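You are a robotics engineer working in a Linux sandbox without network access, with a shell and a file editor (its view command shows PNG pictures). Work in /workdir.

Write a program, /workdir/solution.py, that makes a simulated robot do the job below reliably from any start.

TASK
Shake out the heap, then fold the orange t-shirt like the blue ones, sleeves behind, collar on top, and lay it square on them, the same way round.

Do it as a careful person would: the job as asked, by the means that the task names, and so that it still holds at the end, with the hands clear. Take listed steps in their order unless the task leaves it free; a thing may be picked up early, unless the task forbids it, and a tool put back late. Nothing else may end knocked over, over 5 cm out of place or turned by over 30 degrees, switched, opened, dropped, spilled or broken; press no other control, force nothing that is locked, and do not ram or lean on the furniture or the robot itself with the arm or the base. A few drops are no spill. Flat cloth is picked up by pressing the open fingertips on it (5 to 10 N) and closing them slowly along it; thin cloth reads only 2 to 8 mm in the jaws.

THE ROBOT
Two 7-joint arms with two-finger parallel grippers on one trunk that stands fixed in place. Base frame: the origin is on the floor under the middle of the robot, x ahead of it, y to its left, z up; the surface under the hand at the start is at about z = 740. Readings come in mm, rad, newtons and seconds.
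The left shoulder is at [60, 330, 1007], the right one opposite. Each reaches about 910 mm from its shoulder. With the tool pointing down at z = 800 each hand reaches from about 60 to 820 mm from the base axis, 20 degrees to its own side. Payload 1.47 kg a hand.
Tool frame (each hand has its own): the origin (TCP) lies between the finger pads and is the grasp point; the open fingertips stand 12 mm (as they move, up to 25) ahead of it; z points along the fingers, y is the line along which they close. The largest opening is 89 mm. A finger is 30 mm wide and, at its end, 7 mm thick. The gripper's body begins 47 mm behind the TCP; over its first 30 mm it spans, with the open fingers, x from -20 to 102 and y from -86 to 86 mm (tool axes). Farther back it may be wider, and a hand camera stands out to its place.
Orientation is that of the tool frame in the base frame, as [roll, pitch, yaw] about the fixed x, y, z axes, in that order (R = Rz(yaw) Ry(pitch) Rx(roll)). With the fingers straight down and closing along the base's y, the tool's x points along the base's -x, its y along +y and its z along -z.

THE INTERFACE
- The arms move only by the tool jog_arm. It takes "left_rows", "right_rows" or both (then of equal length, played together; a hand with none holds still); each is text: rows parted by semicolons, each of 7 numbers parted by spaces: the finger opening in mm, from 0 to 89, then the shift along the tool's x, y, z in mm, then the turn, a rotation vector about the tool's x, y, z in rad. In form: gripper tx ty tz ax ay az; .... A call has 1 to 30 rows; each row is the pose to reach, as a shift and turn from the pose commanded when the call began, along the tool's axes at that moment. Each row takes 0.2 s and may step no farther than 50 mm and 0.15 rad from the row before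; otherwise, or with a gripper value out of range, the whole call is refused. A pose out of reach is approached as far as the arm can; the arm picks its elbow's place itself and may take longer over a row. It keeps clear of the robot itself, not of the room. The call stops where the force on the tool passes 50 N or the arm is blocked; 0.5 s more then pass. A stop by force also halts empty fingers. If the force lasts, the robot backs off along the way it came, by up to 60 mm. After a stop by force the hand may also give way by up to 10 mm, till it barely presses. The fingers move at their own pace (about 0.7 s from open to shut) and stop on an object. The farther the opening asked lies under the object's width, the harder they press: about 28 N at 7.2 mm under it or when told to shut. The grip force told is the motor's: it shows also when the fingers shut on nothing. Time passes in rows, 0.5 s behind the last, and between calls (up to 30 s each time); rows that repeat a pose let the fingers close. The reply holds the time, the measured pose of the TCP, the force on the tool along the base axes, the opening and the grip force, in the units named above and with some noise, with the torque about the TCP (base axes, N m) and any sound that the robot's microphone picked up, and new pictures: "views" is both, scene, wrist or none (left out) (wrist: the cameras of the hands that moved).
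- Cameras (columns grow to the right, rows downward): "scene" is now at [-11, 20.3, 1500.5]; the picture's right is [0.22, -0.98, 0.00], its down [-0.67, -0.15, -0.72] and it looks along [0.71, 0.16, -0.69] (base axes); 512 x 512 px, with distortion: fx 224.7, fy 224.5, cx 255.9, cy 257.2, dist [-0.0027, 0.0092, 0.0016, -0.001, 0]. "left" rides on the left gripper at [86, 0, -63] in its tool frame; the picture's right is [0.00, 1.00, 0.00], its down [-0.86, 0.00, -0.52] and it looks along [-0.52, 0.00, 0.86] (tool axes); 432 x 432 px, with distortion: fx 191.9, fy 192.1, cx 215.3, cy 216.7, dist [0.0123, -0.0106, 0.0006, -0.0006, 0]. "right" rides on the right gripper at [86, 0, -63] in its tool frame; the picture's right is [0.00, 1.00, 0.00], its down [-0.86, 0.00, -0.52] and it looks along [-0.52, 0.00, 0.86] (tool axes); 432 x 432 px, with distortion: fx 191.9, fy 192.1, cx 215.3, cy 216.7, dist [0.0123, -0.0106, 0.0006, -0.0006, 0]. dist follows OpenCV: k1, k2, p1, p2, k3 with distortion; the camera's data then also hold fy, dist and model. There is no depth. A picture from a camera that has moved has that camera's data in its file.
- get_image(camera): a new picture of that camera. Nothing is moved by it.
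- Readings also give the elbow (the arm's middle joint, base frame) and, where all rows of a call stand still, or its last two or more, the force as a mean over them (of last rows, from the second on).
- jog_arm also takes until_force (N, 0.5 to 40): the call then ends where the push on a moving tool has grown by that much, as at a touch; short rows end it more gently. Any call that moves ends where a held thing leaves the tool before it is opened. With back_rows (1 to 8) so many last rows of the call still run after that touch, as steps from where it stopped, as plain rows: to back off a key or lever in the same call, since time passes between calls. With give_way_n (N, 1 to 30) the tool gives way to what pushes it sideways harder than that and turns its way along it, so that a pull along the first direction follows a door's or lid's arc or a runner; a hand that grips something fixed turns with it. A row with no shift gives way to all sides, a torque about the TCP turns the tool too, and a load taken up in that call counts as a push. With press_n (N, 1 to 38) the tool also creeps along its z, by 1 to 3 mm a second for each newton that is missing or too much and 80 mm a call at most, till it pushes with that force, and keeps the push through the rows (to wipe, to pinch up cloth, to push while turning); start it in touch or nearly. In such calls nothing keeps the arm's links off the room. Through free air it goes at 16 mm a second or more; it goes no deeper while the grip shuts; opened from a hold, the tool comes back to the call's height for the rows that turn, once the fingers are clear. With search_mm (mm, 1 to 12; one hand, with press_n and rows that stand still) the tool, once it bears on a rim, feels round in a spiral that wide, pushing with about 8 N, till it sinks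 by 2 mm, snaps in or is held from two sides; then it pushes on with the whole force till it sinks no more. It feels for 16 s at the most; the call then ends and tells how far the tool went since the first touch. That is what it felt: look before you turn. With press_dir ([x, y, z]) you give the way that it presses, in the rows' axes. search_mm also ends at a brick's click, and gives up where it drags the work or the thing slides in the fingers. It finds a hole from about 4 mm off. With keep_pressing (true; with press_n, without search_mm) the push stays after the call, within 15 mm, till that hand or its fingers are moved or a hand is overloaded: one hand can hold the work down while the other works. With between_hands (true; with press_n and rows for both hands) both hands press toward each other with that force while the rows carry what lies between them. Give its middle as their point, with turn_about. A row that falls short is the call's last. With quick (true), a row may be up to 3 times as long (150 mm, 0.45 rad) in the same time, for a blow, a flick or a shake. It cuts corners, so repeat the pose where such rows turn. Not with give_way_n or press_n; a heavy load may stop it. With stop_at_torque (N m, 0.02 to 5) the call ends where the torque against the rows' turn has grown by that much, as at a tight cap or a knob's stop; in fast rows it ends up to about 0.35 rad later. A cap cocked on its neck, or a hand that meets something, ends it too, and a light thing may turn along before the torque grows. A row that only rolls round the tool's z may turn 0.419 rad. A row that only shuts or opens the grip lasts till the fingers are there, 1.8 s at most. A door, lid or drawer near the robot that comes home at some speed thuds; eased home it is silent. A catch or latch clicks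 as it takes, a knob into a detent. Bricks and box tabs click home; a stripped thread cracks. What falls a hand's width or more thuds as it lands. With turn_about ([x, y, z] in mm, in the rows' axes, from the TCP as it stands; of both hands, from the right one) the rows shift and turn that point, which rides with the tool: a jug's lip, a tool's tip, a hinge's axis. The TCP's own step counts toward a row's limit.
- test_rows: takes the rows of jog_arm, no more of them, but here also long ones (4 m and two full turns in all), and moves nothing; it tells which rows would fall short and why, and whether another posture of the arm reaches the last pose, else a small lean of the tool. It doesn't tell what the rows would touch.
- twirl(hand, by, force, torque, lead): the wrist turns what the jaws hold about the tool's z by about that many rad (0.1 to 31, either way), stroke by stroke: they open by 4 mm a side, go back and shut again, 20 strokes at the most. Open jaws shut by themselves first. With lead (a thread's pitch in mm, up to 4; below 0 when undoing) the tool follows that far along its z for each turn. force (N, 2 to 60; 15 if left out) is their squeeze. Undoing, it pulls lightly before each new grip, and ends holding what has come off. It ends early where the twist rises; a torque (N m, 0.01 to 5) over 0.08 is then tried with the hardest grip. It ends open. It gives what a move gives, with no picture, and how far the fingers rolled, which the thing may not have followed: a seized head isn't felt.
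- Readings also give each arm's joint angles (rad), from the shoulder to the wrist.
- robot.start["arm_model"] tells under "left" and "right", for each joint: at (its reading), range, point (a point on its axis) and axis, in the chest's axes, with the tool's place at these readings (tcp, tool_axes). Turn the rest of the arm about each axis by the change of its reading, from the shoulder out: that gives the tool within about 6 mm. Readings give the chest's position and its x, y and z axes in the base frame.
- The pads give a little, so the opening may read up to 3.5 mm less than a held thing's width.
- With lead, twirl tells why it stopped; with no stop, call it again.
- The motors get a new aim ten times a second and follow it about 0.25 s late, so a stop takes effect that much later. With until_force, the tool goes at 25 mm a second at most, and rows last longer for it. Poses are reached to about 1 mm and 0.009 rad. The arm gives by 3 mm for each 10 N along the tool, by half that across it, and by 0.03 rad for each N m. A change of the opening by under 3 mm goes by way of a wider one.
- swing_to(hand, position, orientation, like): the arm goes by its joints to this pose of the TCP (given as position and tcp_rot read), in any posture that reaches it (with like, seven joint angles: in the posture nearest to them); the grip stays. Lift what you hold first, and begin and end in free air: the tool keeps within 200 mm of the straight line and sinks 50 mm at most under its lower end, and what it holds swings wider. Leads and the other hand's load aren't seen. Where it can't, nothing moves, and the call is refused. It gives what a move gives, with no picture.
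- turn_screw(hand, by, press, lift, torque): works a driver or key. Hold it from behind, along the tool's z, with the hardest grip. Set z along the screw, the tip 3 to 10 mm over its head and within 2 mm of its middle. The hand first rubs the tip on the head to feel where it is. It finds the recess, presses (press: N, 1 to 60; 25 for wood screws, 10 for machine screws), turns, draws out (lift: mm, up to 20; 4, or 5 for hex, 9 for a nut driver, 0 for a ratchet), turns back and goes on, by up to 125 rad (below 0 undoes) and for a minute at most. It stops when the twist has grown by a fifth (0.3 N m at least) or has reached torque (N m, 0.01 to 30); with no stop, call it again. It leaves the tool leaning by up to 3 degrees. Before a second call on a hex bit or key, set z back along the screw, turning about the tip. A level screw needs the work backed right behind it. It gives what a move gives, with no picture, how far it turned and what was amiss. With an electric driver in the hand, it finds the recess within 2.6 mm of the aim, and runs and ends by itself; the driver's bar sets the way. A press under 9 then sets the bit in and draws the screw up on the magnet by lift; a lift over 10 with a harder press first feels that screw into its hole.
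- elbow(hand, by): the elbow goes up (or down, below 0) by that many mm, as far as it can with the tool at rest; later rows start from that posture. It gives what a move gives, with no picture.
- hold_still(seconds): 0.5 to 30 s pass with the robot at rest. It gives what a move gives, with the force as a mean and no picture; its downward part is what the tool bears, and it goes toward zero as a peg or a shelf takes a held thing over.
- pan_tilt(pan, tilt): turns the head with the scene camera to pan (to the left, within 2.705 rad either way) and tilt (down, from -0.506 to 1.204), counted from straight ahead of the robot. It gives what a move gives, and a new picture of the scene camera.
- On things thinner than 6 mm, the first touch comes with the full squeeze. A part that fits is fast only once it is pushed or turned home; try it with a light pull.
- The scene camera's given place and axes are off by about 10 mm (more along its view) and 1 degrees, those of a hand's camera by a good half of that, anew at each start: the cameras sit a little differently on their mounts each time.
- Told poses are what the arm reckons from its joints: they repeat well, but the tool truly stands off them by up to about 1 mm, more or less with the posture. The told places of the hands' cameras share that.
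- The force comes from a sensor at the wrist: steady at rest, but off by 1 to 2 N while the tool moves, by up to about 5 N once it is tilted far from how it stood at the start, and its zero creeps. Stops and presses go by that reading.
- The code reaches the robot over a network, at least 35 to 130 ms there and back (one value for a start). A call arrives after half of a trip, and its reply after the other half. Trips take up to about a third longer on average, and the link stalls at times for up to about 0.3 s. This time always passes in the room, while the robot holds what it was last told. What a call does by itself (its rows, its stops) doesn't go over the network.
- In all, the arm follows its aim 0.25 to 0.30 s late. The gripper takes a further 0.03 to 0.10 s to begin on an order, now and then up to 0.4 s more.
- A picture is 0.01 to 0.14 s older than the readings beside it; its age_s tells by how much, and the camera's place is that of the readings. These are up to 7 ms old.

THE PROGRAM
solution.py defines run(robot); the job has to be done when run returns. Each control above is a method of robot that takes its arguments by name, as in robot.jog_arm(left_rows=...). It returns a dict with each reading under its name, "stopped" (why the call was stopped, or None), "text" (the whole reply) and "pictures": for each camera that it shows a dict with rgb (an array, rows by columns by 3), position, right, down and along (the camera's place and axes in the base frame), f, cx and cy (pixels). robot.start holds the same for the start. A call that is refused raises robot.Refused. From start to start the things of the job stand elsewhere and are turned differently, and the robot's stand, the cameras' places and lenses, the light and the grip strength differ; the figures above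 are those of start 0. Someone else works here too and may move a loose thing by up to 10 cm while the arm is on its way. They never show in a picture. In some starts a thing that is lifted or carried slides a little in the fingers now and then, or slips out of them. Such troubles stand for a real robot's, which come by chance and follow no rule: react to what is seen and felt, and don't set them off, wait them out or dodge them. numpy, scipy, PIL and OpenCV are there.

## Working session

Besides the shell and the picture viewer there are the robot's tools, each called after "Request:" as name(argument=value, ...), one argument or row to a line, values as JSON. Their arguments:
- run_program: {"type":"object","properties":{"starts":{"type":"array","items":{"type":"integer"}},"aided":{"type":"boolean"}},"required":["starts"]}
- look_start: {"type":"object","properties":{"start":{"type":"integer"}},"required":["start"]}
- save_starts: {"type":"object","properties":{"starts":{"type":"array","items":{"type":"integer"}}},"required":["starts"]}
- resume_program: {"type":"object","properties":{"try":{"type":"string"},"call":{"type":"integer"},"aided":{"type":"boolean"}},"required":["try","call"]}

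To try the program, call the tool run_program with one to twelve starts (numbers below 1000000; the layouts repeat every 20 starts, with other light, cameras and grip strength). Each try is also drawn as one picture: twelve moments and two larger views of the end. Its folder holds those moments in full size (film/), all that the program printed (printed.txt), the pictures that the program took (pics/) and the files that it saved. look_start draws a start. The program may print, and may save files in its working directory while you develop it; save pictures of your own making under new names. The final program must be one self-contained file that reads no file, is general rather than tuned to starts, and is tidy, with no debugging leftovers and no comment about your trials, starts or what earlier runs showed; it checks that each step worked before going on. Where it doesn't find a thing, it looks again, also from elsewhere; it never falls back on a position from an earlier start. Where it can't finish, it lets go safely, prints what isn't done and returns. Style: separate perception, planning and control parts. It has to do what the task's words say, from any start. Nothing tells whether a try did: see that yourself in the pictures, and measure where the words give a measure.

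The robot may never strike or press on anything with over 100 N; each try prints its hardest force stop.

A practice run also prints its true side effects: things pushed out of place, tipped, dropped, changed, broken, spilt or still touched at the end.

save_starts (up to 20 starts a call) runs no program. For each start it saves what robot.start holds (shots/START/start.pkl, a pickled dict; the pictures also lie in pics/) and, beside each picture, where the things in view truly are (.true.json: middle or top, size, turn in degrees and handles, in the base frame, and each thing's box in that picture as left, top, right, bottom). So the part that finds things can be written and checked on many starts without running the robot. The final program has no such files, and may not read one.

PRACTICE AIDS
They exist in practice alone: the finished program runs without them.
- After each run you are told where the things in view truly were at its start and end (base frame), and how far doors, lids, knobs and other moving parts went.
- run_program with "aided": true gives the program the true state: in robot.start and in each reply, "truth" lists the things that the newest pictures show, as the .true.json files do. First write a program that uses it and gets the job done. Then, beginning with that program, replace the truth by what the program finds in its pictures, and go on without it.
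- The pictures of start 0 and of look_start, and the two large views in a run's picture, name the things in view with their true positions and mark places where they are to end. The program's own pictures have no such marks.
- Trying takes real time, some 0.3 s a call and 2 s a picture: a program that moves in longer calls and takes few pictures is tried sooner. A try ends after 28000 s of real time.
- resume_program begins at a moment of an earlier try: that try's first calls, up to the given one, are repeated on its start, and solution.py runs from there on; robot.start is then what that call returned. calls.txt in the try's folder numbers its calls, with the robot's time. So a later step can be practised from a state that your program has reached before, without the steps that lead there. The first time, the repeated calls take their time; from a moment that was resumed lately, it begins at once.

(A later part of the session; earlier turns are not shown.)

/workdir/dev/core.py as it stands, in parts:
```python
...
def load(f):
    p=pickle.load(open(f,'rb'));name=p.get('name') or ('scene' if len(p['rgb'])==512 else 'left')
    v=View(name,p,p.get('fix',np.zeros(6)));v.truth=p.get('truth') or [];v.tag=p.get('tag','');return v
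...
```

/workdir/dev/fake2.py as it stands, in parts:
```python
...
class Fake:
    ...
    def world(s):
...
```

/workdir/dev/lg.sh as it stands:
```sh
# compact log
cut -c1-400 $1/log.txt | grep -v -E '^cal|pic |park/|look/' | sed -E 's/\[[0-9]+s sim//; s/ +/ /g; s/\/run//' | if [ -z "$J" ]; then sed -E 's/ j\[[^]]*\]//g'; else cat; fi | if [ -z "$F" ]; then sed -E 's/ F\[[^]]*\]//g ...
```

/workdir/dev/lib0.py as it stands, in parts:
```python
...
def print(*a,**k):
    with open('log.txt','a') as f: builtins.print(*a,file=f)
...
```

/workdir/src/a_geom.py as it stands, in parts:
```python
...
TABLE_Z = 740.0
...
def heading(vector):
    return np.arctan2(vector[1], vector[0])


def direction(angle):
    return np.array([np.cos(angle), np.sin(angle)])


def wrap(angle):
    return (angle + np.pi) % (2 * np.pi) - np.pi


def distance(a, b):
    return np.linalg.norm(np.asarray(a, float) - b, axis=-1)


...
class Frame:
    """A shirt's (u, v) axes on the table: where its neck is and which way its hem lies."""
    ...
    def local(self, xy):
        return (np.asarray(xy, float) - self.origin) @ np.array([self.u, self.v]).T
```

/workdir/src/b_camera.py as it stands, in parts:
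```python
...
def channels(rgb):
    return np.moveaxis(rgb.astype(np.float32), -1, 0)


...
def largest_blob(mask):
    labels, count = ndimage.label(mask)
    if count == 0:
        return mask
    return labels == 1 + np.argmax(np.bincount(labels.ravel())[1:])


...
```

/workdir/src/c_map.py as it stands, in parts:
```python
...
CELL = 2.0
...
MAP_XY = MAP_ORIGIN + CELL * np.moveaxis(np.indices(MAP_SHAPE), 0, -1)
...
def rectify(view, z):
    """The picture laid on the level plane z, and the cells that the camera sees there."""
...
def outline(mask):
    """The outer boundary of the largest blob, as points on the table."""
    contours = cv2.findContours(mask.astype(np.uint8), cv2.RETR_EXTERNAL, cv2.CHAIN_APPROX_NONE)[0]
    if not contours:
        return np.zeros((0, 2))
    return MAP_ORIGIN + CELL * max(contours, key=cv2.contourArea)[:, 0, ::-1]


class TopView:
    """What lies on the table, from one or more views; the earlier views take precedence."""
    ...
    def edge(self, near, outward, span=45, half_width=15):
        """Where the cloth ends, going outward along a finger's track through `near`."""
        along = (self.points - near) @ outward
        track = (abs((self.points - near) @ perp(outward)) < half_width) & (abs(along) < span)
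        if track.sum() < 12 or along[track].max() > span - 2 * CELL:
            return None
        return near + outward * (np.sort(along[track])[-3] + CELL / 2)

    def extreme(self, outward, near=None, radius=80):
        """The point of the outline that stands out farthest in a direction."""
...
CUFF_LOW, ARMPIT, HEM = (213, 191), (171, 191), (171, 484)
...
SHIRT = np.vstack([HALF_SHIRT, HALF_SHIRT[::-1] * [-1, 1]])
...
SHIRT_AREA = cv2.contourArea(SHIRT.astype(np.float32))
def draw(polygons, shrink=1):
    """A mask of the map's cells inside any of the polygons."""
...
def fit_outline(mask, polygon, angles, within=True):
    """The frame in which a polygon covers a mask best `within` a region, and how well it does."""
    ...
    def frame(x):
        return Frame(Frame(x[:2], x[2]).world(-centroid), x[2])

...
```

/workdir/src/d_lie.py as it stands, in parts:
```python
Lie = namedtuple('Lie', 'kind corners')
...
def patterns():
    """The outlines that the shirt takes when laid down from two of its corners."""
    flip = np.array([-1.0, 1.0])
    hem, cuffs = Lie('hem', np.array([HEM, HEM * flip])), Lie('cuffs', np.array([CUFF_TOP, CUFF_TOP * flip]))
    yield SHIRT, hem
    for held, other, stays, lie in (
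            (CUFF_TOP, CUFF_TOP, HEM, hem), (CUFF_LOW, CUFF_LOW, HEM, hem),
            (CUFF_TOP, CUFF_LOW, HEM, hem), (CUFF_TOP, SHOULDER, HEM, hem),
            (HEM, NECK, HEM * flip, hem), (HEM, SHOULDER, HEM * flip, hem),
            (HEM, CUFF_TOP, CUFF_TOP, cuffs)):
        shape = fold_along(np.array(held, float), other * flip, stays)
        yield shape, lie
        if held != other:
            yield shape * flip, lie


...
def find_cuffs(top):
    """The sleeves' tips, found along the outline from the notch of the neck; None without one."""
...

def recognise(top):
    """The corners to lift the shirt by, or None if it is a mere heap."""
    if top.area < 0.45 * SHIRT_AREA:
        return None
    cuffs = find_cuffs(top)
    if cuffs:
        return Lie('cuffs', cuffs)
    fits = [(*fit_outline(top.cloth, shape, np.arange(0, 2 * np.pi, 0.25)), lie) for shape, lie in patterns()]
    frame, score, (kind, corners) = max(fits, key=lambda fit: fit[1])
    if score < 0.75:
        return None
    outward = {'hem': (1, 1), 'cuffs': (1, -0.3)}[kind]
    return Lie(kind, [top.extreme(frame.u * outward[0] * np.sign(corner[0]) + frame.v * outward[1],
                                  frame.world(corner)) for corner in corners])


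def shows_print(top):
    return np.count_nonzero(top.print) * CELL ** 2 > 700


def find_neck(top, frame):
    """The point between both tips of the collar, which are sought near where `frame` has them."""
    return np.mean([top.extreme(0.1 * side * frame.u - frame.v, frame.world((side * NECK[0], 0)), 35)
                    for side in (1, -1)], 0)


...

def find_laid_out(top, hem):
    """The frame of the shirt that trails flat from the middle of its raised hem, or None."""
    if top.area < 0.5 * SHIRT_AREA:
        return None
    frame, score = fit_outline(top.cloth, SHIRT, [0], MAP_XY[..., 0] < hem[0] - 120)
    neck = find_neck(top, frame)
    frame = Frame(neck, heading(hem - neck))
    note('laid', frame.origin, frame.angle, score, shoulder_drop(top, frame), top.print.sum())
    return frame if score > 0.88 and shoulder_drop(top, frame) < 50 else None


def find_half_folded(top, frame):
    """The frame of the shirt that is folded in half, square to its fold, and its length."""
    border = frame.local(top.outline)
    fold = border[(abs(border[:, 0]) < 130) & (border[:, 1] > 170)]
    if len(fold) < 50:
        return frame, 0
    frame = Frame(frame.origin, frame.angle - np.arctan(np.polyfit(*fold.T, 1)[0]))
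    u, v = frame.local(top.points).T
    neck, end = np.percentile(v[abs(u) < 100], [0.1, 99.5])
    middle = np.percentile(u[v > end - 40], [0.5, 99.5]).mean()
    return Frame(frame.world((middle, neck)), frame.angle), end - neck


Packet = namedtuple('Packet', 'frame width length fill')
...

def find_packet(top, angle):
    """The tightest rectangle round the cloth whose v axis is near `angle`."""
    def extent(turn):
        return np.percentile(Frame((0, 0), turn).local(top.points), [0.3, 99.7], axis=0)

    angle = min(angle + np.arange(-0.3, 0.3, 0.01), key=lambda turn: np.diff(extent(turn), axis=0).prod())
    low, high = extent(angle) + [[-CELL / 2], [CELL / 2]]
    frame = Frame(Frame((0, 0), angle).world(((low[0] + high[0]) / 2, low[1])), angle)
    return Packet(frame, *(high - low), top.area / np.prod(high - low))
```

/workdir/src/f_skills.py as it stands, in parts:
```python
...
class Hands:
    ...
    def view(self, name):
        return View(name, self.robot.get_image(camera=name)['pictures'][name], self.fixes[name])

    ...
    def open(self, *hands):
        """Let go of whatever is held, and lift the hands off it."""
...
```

View /workdir/pics/a.png

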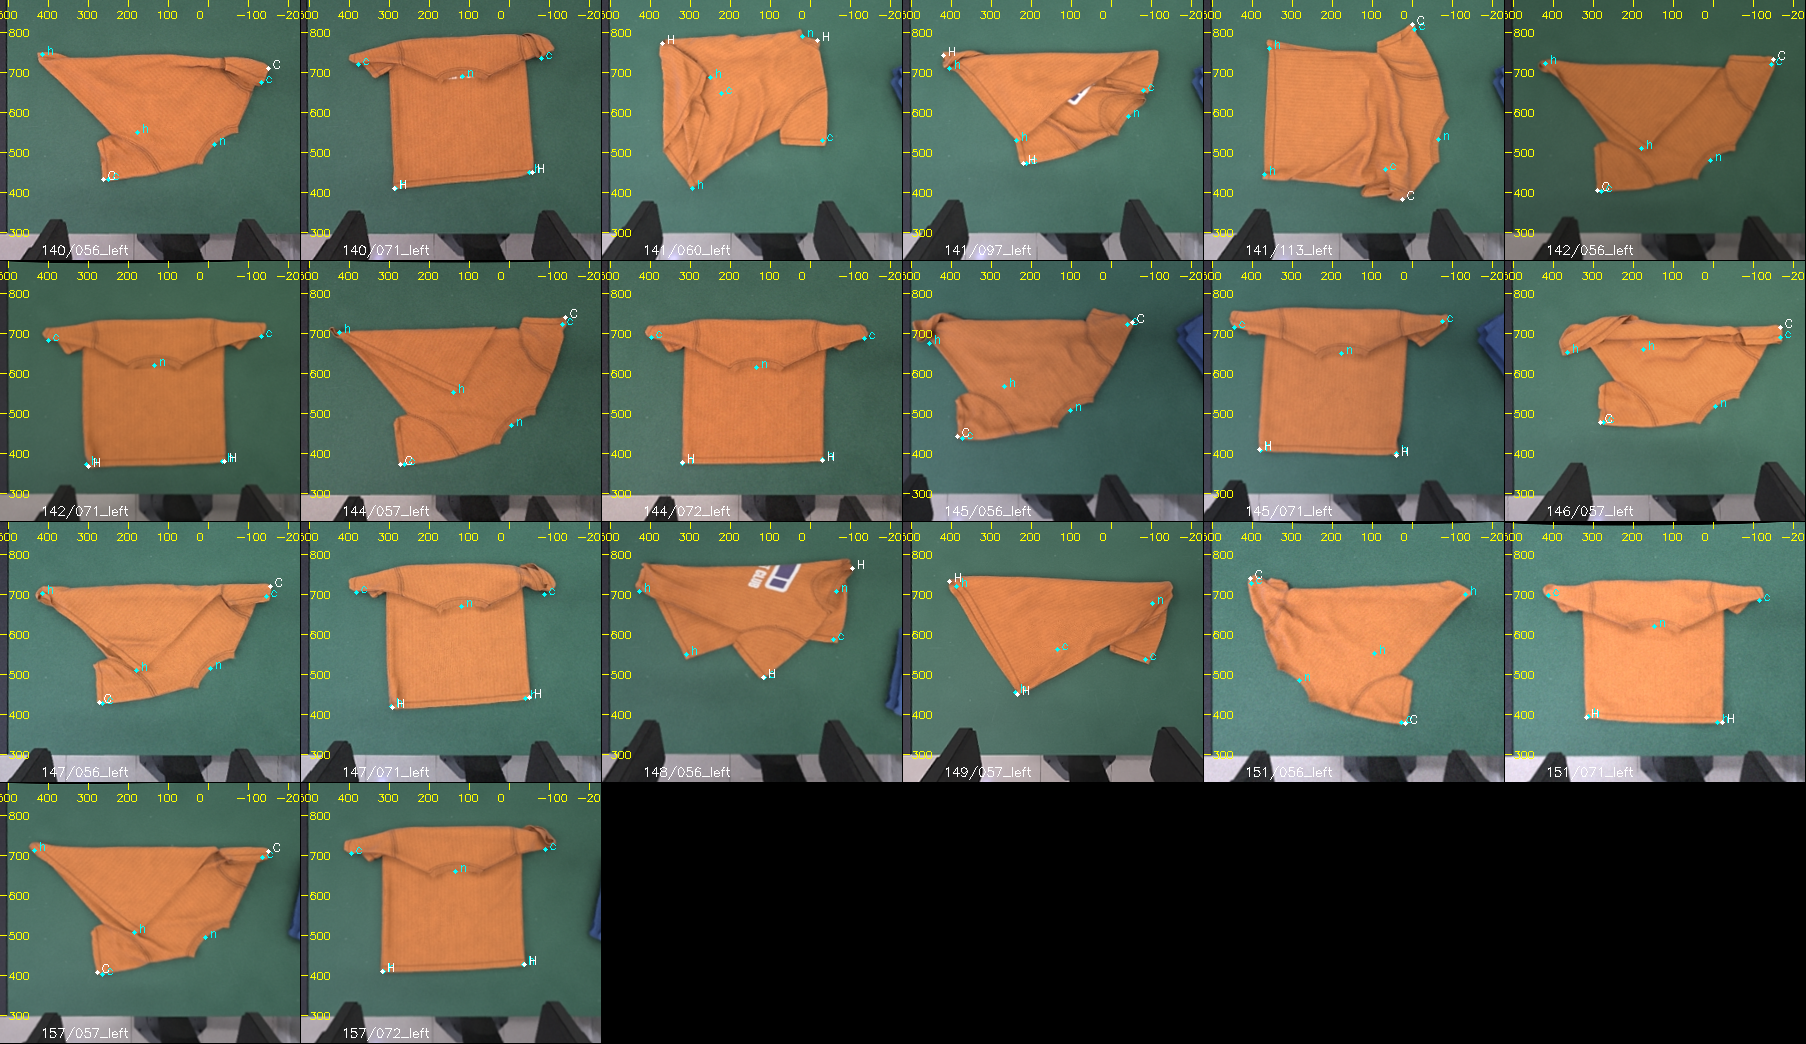

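```bash
cd /workdir; sh dev/lg.sh runs/022_start143 | tail -14; sh dev/lg.sh runs/022_start146 | tail -12;  sh dev/lg.sh runs/022_start149 | tail -10; F=1 sh dev/lg.sh runs/022_start151 | grep -E 'fold_side|stack|lay_on' | head -30
```

```text
29 32.4] shake_and_trail/hang_heap/spread l:[499, 413, 938] w1.5
30 34.0] open/hang_heap/spread l:[499, 413, 938] w39.5 r:[400, -400, 1050] w40.1
33 36.9] pinch_trailing_end/hang_heap/spread l:[495, 16, 927] w59.7
35 38.4] pinch_once/pinch/pinch_trailing_end l:[527, 35, 797] w42.8
37 39.8] pinch_once/pinch/pinch_trailing_end l:[527, 30, 744] w42.8
38 41.9] pinch_once/pinch/pinch_trailing_end l:[527, 50, 743] w2.9
39 44.5] shake_and_trail/hang_heap/spread l:[499, 3, 1369] w2.9
40 47.1] shake_and_trail/hang_heap/spread l:[499, 2, 1369] w2.9
41 50.4] shake_and_trail/hang_heap/spread l:[499, 362, 988] w2.9
43 52.2] pinch_trailing_end/hang_heap/spread r:[501, 37, 929] w60.0
45 53.6] pinch_once/pinch/pinch_trailing_end r:[534, 55, 799] w43.1
NOTE SETBACK the cloth is not where it was
47 56.2] put_down/do_job l:[539, 151, 988] w2.9 left hand out of reach, approached as far as the arm can: row 5 (row 5: the arm would meet the other arm; short by 4.0 mm and 0.0 rad)
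48 58.0] open/put_down/do_job l:[542, 156, 992] w39.5 r:[533, 49, 817] w40.1 the right wrist leant on something, up to 21 N stops so far: 1 stopped in row 4 (right hand): the arm was blocked; the commanded pose is now the measured
52 68.1] go/shake_and_lay/spread l:[700, 422, 779] w2.3 r:[702, -142, 782] w2.7
53 70.9] open/shake_and_lay/spread l:[701, 423, 899] w39.3 r:[701, -143, 901] w39.7
NOTE lie Lie(kind='cuffs', corners=[array([ 715.6, -167.7]), array([478. , 283.5])]) 101480.0
59 77.9] pinch_once/pinch/hang_by_cuffs l:[478, 283, 800] w43.3 r:[718, -169, 804] w42.8
62 79.3] pinch_once/pinch/hang_by_cuffs l:[480, 282, 745] w43.3 r:[715, -165, 747] w42.8
63 81.3] pinch_once/pinch/hang_by_cuffs l:[495, 266, 743] w3.1 r:[704, -150, 744] w4.4
64 84.9] go/hang_by_cuffs/spread l:[469, 345, 1188] w3.1 r:[467, -63, 1185] w3.6
65 89.8] tighten/shake_and_lay/spread l:[468, 429, 1188] w0.0 r:[469, -149, 1191] w2.3
66 91.8] go/shake/shake_and_lay l:[468, 421, 1188] w0.0 r:[469, -142, 1191] w2.3
NOTE SETBACK the cloth slipped out of the fingers
67 96.0] put_down/do_job r:[551, 100, 842] w2.3
68 98.4] open/put_down/do_job l:[468, 421, 1188] w39.9 r:[550, 100, 900] w39.7
51 65.3] go/shake/shake_and_lay l:[470, 412, 1150] w2.5 r:[470, -133, 1150] w2.5
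52 69.7] go/shake_and_lay/spread l:[705, 412, 781] w2.5 r:[706, -132, 781] w2.5
53 72.3] open/shake_and_lay/spread l:[705, 413, 900] w40.3 r:[706, -133, 899] w39.7
NOTE lie Lie(kind='hem', corners=[array([450.7, 234. ]), array([732. , 405.2])]) 108408.0
59 81.4] pinch_once/pinch/hang_by_hem l:[717, 398, 801] w39.7 r:[465, 243, 801] w39.7
62 83.7] pinch_once/pinch/hang_by_hem l:[712, 407, 743] w39.7 r:[462, 247, 744] w39.7
63 86.1] pinch_once/pinch/hang_by_hem l:[724, 393, 742] w2.8 r:[473, 233, 742] w2.5
64 87.3] go/hang_by_hem/spread l:[725, 391, 803] w0.0 r:[476, 230, 797] w1.9 stopped in row 3 (left hand): the held thing left the tool; the commanded pose is now the measured one
NOTE SETBACK the cloth slipped out of the fingers
65 90.2] open/put_down/do_job l:[723, 390, 895] w40.0 r:[475, 230, 899] w40.0
91 138.9] pinch_once/pinch/fold_side l:[500, 302, 801] w42.7 F[-0.2, 0.1, 0.0]
93 141.1] pinch_once/pinch/fold_side l:[499, 295, 744] w42.7 F[-0.6, -0.6, 1.0]
94 143.0] pinch_once/pinch/fold_side l:[502, 274, 744] w3.5 F[0.3, 0.7, 5.9]
95 145.8] turn_over/fold_side/fold l:[504, 90, 767] w3.1 F[0.1, 0.2, -0.8]
96 147.3] let_go/fold_side/fold l:[505, 50, 811] w18.5 F[0.8, 0.4, -1.2]
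97 149.9] open/fold_side/fold l:[505, 50, 899] w40.2 F[0.0, 0.0, -0.8] r:[399, -403, 1054] w39.5 F[0.0, -0.1, -0.4]
101 156.2] pinch_once/pinch/fold_side r:[509, -130, 802] w43.0 F[0.0, -0.7, -0.3]
103 157.5] pinch_once/pinch/fold_side r:[509, -124, 747] w43.0 F[0.0, 0.1, -0.4]
104 159.5] pinch_once/pinch/fold_side r:[510, -103, 743] w4.9 F[0.3, -2.5, 7.2]
105 161.6] turn_over/fold_side/fold r:[506, 23, 829] w2.8 F[-0.1, -0.3, 0.0] stops so far: 1, the hardest at 50 N stopped in row 8 (right hand): the force on the tool passed its limit at 50 N (the readings are from after the stop)
106 164.0] let_go/fold_side/fold r:[505, 61, 872] w17.5 F[-0.1, 0.0, -0.4] stops so far: 1, the hardest at 50 N
107 165.5] open/fold_side/fold l:[398, 400, 1048] w40.2 F[-0.1, 0.2, -0.1] r:[506, 61, 899] w39.5 F[0.1, -0.2, 0.4] stops so far: 1, the hardest at 50 N
109 167.0] spot_pile/measure_pile/stack l:[398, 400, 1048] w40.2 F[0.0, 0.0, -0.1] r:[505, 61, 898] w39.5 F[0.0, 0.0, -0.4] stops so far: 1, the hardest at 50 N
111 168.9] spot_pile/measure_pile/stack l:[398, 400, 1048] w40.2 F[0.0, 0.0, -0.1] r:[505, 61, 898] w39.5 F[0.0, 0.1, -0.4] stops so far: 1, the hardest at 50 N
123 181.6] stack/do_job l:[642, 231, 950] w50.0 F[-0.7, 0.4, 0.4] r:[646, -87, 950] w49.7 F[0.2, -0.2, -0.2] stops so far: 1, the hardest at 50 N
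124 183.4] pinch_once/pinch/stack l:[641, 164, 803] w46.9 F[-0.2, -0.1, 0.0] r:[643, -19, 804] w46.9 F[-0.4, 0.1, 0.0] stops so far: 1, the hardest at 50 N
127 185.7] pinch_once/pinch/stack l:[633, 164, 752] w46.9 F[-0.5, -0.1, 2.2] r:[639, -20, 752] w46.9 F[-0.6, -0.2, 0.6] stops so far: 1, the hardest at 50 N
128 187.7] pinch_once/pinch/stack l:[613, 164, 751] w5.6 F[1.7, 0.3, 6.1] r:[618, -18, 748] w0.0 F[1.8, -0.3, 4.8] stops so far: 1, the hardest at 50 N
129 189.0] pinch_once/pinch/stack r:[636, -18, 802] w56.0 F[-0.2, -0.3, -0.4] stops so far: 1, the hardest at 50 N
131 190.2] pinch_once/pinch/stack r:[636, -19, 749] w56.0 F[0.0, -0.8, 0.6] stops so far: 1, the hardest at 50 N
132 192.2] pinch_once/pinch/stack r:[611, -17, 749] w6.3 F[1.9, -0.4, 6.5] stops so far: 1, the hardest at 50 N
133 195.9] stack/do_job l:[426, 173, 1039] w5.2 F[-0.5, 0.2, 0.1] r:[426, -25, 1039] w5.2 F[-0.3, -0.4, -1.0] stops so far: 1, the hardest at 50 N
```

```bash
cd /workdir; grep -h 'pic scene lay_face_down' runs/022*/log.txt | awk '{print $NF}' | tr '\n' ' '; echo; cd dev; python3 - <<'E'
from core import *
P=list(patterns())
for r in sorted(glob.glob('../runs/02[012]*')):
    for f in sorted(glob.glob(r+'/*.pkl')):
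        v=load(f)
        if not v.tag.startswith('look/survey'): continue
        top=TopView([v])
        if top.area<0.45*SHIRT_AREA: continue
        t=[t for t in v.truth if 'orange' in t['name']][0];oc=np.array(t['own_corners'])[:,:2]
        fits=[(*fit_outline(top.cloth,s,np.arange(0,2*np.pi,0.25)),lie,i) for i,(s,lie) in enumerate(P)]
        frame,score,(kind,corners),i=max(fits,key=lambda f:f[1])
        outward={'hem':(1,1),'cuffs':(1,-0.3)}[kind]
        c=[top.extreme(frame.u*outward[0]*np.sign(k[0])+frame.v*outward[1],frame.world(k)) for k in corners]
        err=lambda c,T:round(min(max(distance(c[0],T[0]),distance(c[1],T[1])),max(distance(c[0],T[1]),distance(c[1],T[0]))))
        cu=find_cuffs(top)
        print(f[8:-9],'pat',i,kind,round(score,2),'err',err(c,oc[:2] if kind=='hem' else oc[2:]),'d',round(distance(*c)),'| cuffs',cu and err(cu,oc[2:]),'open',t['lies_open'])
E
```

```text
0.12 0.83 0.12 0.86 0.12 0.86 0.13 0.85 0.12 0.83 0.11 0.75 0.13 0.76 0.11 0.78 0.12 0.78 0.13 0.78 0.15 0.84 0.12 0.86 
020_start101/056 pat 10 hem 0.81 err 195 d 261 | cuffs 23 open 0.52
020_start101/071 pat 4 hem 0.92 err 16 d 341 | cuffs None open 0.67
020_start102/056 pat 11 cuffs 0.9 err 7 d 518 | cuffs 9 open 0.64
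020_start102/071 pat 3 hem 0.88 err 5 d 342 | cuffs None open 0.72
020_start103/058 pat 11 cuffs 0.89 err 11 d 536 | cuffs None open 0.7
020_start103/073 pat 4 hem 0.87 err 10 d 346 | cuffs None open 0.69
020_start104/056 pat 10 hem 0.87 err 14 d 346 | cuffs None open 0.54
020_start104/071 pat 8 hem 0.84 err 32 d 291 | cuffs None open 0.64
020_start104/086 pat 10 hem 0.88 err 47 d 314 | cuffs 74 open 0.52
020_start105/056 pat 10 hem 0.87 err 92 d 327 | cuffs 12 open 0.61
020_start105/071 pat 1 hem 0.93 err 2 d 353 | cuffs None open 0.77
020_start106/056 pat 11 cuffs 0.89 err 12 d 505 | cuffs 19 open 0.66
020_start106/071 pat 2 hem 0.87 err 9 d 332 | cuffs None open 0.63
020_start107/056 pat 11 cuffs 0.86 err 30 d 479 | cuffs 11 open 0.61
020_start107/071 pat 1 hem 0.95 err 12 d 349 | cuffs None open 0.79
020_start108/056 pat 2 hem 0.8 err 303 d 285 | cuffs None open 0.72
020_start108/071 pat 10 hem 0.85 err 78 d 311 | cuffs None open 0.53
020_start108/086 pat 3 hem 0.89 err 28 d 332 | cuffs None open 0.68
020_start110/057 pat 8 hem 0.79 err 39 d 240 | cuffs None open 0.49
020_start110/072 pat 0 hem 0.88 err 49 d 330 | cuffs None open 0.81
020_start111/057 pat 11 cuffs 0.9 err 13 d 514 | cuffs 16 open 0.65
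020_start111/072 pat 1 hem 0.89 err 10 d 345 | cuffs None open 0.73
021_start112/056 pat 9 hem 0.84 err 370 d 366 | cuffs None open 0.52
021_start113/056 pat 8 hem 0.84 err 54 d 261 | cuffs None open 0.53
021_start114/056 pat 8 hem 0.91 err 20 d 340 | cuffs None open 0.64
021_start115/057 pat 8 hem 0.88 err 20 d 334 | cuffs None open 0.58
021_start116/060 pat 10 hem 0.75 err 143 d 270 | cuffs 79 open 0.45
021_start117/057 pat 10 hem 0.93 err 47 d 359 | cuffs 89 open 0.56
021_start118/056 pat 1 hem 0.91 err 14 d 343 | cuffs None open 0.75
021_start119/060 pat 10 hem 0.86 err 343 d 344 | cuffs 35 open 0.55
021_start120/057 pat 11 cuffs 0.86 err 19 d 528 | cuffs 19 open 0.58
021_start120/072 pat 3 hem 0.86 err 5 d 351 | cuffs None open 0.69
021_start122/057 pat 11 cuffs 0.89 err 10 d 530 | cuffs 15 open 0.65
021_start122/072 pat 1 hem 0.9 err 5 d 348 | cuffs None open 0.75
021_start126/056 pat 11 cuffs 0.86 err 15 d 525 | cuffs 15 open 0.62
021_start126/071 pat 1 hem 0.87 err 2 d 355 | cuffs None open 0.72
021_start131/056 pat 10 hem 0.86 err 149 d 321 | cuffs 19 open 0.58
022_start140/056 pat 11 cuffs 0.91 err 41 d 498 | cuffs 39 open 0.61
022_start140/071 pat 1 hem 0.9 err 8 d 347 | cuffs None open 0.71
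022_start141/060 pat 2 hem 0.8 err 370 d 389 | cuffs None open 0.65
022_start141/097 pat 10 hem 0.91 err 61 d 337 | cuffs None open 0.52
022_start141/113 pat 5 hem 0.89 err 19 d 344 | cuffs 87 open 0.82
022_start142/056 pat 11 cuffs 0.89 err 13 d 547 | cuffs 15 open 0.65
022_start142/071 pat 1 hem 0.89 err 7 d 342 | cuffs None open 0.73
022_start144/057 pat 11 cuffs 0.91 err 18 d 551 | cuffs 18 open 0.68
022_start144/072 pat 1 hem 0.88 err 3 d 350 | cuffs None open 0.73
022_start145/056 pat 11 cuffs 0.87 err 13 d 522 | cuffs 13 open 0.61
022_start145/071 pat 1 hem 0.88 err 4 d 343 | cuffs None open 0.74
022_start146/057 pat 9 hem 0.84 err 348 d 350 | cuffs 26 open 0.54
022_start147/056 pat 10 hem 0.87 err 119 d 319 | cuffs 27 open 0.59
022_start147/071 pat 4 hem 0.87 err 9 d 344 | cuffs None open 0.7
022_start148/056 pat 9 hem 0.82 err 468 d 352 | cuffs None open 0.56
022_start149/057 pat 8 hem 0.89 err 20 d 329 | cuffs None open 0.57
022_start151/056 pat 12 cuffs 0.93 err 11 d 530 | cuffs 14 open 0.66
022_start151/071 pat 1 hem 0.87 err 12 d 341 | cuffs None open 0.72
022_start157/057 pat 11 cuffs 0.92 err 24 d 525 | cuffs 22 open 0.61
022_start157/072 pat 1 hem 0.88 err 3 d 355 | cuffs None open 0.71
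```

```bash
cd /workdir; cp -r src src_v030; cat > src/d_pile.py <<'E'
Pile = namedtuple('Pile', 'frame width length top print outline')
Pile.__doc__ = """The top shirt of the pile: `frame` is at its middle, with v towards its collar.

`top` is the height of its print; the print's middle and the outline are given in that frame.
"""


def colour_blob(view, colour, z):
    """The picture laid on the plane z, the cells seen there, and the shirt of that colour or None."""
    rgb, seen = rectify(view, z)
    mask = colour(rgb) & seen
    blob = ndimage.binary_dilation(largest_blob(ndimage.binary_opening(mask, iterations=2)), iterations=6, mask=mask)
    return rgb, seen, blob if blob.sum() * CELL ** 2 > 15000 else None


def pile_masks(view, colour, z):
    """A folded shirt and the frame of its print, or None if they are not wholly in view."""
    rgb, seen, blob = colour_blob(view, colour, z)
    if blob is None:
        return None
    hull = draw([cv2.convexHull(MAP_XY[blob].astype(np.float32))[:, 0]])
    paleness = channels(rgb).min(0)
    white = hull & (paleness > (np.median(paleness[blob]) + np.percentile(paleness[hull], 97)) / 2)
    shirt = ndimage.binary_fill_holes(ndimage.binary_closing(blob | white, iterations=2))
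    patch = largest_blob(ndimage.binary_opening(ndimage.binary_fill_holes(white), iterations=6))
    if not patch.any() or not seen[ndimage.binary_dilation(shirt, iterations=3)].all():
        return None
    return shirt, patch


def find_pile(views, colour):
    """The pile's top shirt from two views, whose parallax gives its height; None if it is hidden."""
    level = TABLE_Z + 55
    masks = [pile_masks(view, colour, level) for view in views]
    if None in masks:
        return None
    spots = [MAP_XY[patch].mean(0) for _, patch in masks]
    slopes = [(view.position[:2] - spot) / (view.position[2] - level) for view, spot in zip(views, spots)]
    closing = slopes[0] - slopes[1]
    top = level + (spots[1] - spots[0]) @ closing / (closing @ closing)
    masks = [pile_masks(view, colour, top - 5) for view in views]
    if None in masks:
        return None
    shirt, patch = masks[0][0] & masks[1][0], MAP_XY[masks[0][1] | masks[1][1]]
    if not shirt.any():
        return None
    up = np.linalg.eigh(np.cov(patch.T))[1][:, 0]
    up *= np.sign(up @ (MAP_XY[shirt].mean(0) - patch.mean(0)))
    middle, angle, size = bounding_box(MAP_XY[shirt], heading(up))
    frame = Frame(middle, angle)
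    return Pile(frame, *size, top, frame.local(patch.mean(0)), frame.local(outline(shirt)))


def bulge(shirt):
    """How far anything stands out from the two sides and the fold of a folded shirt."""
    u, v = shirt.outline.T
    sides = abs(v + 20) < 0.35 * shirt.length
    edges = ((u, sides & (u > 0)), (-u, sides & (u < 0)), (-v, (abs(u) < 0.4 * shirt.width) & (v < 0)))
    return max(out.max() - np.median(out[edge]) if edge.any() else np.inf for out, edge in edges)


def find_fault(shirt, pile):
    """What keeps the shirt that was laid on the pile from being neat, or None."""
    size, wanted = np.array([shirt.width, shirt.length]), np.array([pile.width, pile.length])
    border = pile.frame.local(shirt.frame.world(shirt.outline))
    faults = {
        'is not of the size of the blue ones': abs(size - wanted).max() > 21,
        'is not square on the pile': (abs([border.min(0) + wanted / 2, border.max(0) - wanted / 2]).max() > 21
                                      or abs(wrap(shirt.frame.angle - pile.frame.angle)) > 0.12),
        'is not a rectangle': cv2.contourArea(shirt.outline.astype(np.float32)) < 0.86 * size.prod(),
        'has something sticking out': bulge(shirt) > 14,
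        'does not show its collar in the middle': distance(shirt.print - (0, shirt.length / 2),
                                                           pile.print - (0, pile.length / 2)) > 20,
        'is not smooth': shirt.top - pile.top > 48}
    return next((fault for fault, found in faults.items() if found), None)
E
python3 - <<'E'
p='/workdir/src/d_lie.py';s=open(p).read()
i=s.index("def recognise(top):");j=s.index("def shows_print")
s=s[:i]+'''def recognise(top):
    """Pairs of corners to lift the shirt by, the surest first; a mere heap has none."""
    if top.area < 0.45 * SHIRT_AREA:
        return []
    fits = [(*fit_outline(top.cloth, shape, np.arange(0, 2 * np.pi, 0.25)), lie, plain)
            for shape, lie, plain in patterns()]
    frame, score, (kind, corners), plain = max(fits, key=lambda fit: fit[1])
    outward = {'hem': (1, 1), 'cuffs': (1, -0.3)}[kind]
    fitted = Lie(kind, [top.extreme(frame.u * outward[0] * np.sign(corner[0]) + frame.v * outward[1],
                                    frame.world(corner)) for corner in corners])
    cuffs = find_cuffs(top)
    lies = [Lie('cuffs', cuffs)] if cuffs else []
    if score > 0.75:
        lies.insert(0 if plain and score > 0.85 else 1, fitted)
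    return lies


'''+s[j:]
s=s.replace('''    """The outlines that the shirt takes when laid down from two of its corners."""''','''    """The outlines that the shirt takes when laid down from two of its corners.

    Each comes with the corners to go on by, and with whether the body lies plain in it.
    """''')
s=s.replace("    yield SHIRT, hem\n","    yield SHIRT, hem, True\n").replace("        yield shape, lie\n","        yield shape, lie, stays is HEM\n").replace("yield shape * flip, lie\n","yield shape * flip, lie, stays is HEM\n")
i=s.index("def find_laid_out");j=s.index("def find_half_folded")
s=s[:i]+'''def find_laid_out(top, hem):
    """The frame of the shirt that trails from the middle of its raised hem, and how well it fits."""
    frame, score = fit_outline(top.cloth, SHIRT, [0], MAP_XY[..., 0] < hem[0] - 120)
    neck = find_neck(top, frame)
    return Frame(neck, heading(hem - neck)), score


'''+s[j:]
i=s.index("def find_packet")
s=s[:i]+'''def bounding_box(points, angle):
    """The middle, angle and size of the tightest rectangle whose v axis is near `angle`."""
    def extent(turn, spare):
        return np.percentile(Frame((0, 0), turn).local(points), [spare, 100 - spare], axis=0)

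    angle = min(angle + np.arange(-0.3, 0.3, 0.01), key=lambda turn: np.diff(extent(turn, 1), axis=0).prod())
    low, high = extent(angle, 0.05)
    return Frame((0, 0), angle).world((low + high) / 2), angle, high - low + CELL


def find_packet(top, angle):
    middle, angle, (width, length) = bounding_box(top.points, angle)
    return Packet(Frame(middle - direction(angle) * length / 2, angle), width, length, top.area / (width * length))


'''
open(p,'w').write(s)
E
cd dev; cat > tpile.py <<'E'
from core import *
for r in sorted(glob.glob('../runs/02[2-9]*')+glob.glob('../runs/03*')):
    V=[load(f) for f in sorted(glob.glob(r+'/*right.pkl'))]
    M=[v for v in V if 'measure_pile' in v.tag]
    for k in range(0,len(M)-1,2):
        vs=M[k:k+2];p=find_pile(vs,is_blue)
        t=max([t for t in vs[0].truth if 'folded' in t['name']],key=lambda t:t['centre'][2]);T=Frame(t['centre'][:2],np.radians(t['yaw']+90))
        if p: print(r[8:],T.local(p.frame.origin),round(np.degrees(wrap(p.frame.angle-T.angle)),1),np.array(p[1:4]),p.print,round(bulge(p),1),round(cv2.contourArea(p.outline.astype(np.float32))/p.width/p.length,3))
E
python3 tpile.py
```

```text
022_start140 [-1.  -2.9] -0.7 [212.1 234.2 776.5] [  7.  -36.3] 4.5 0.904
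022_start142 [ 0.1 -3.2] -2.1 [209.8 231.2 775.8] [  5.6 -37.1] 5.6 0.898
022_start147 [-0.6 -4. ] -1.8 [211.3 233.4 775.5] [  6.3 -36.9] 5.6 0.899
022_start151 [-0.8 -2.6] -0.9 [212.4 235.3 775.6] [  5.7 -36.1] 4.7 0.902
023_start147 [-0.7 -3.9] -1.6 [211.5 233.4 776.1] [  5.2 -36.6] 5.2 0.901
024_start147 [-0.8 -4.1] -1.5 [211.  232.9 776.9] [  5.6 -36.5] 4.8 0.901
025_start147 [-0.9 -4. ] -1.5 [211.1 232.8 776.8] [  5.7 -36.6] 4.7 0.902
026_start147 [-0.4 -3.8] -2.1 [211.6 233.  776.7] [  4.8 -36.9] 5.1 0.898
029_start140 [-0.9 -3. ] -0.7 [211.6 234.4 778.3] [  6.6 -36.1] 4.4 0.904
030_start147 [-0.7 -3.7] -1.9 [211.5 233.4 776.5] [  5.3 -36.8] 5.1 0.9
```

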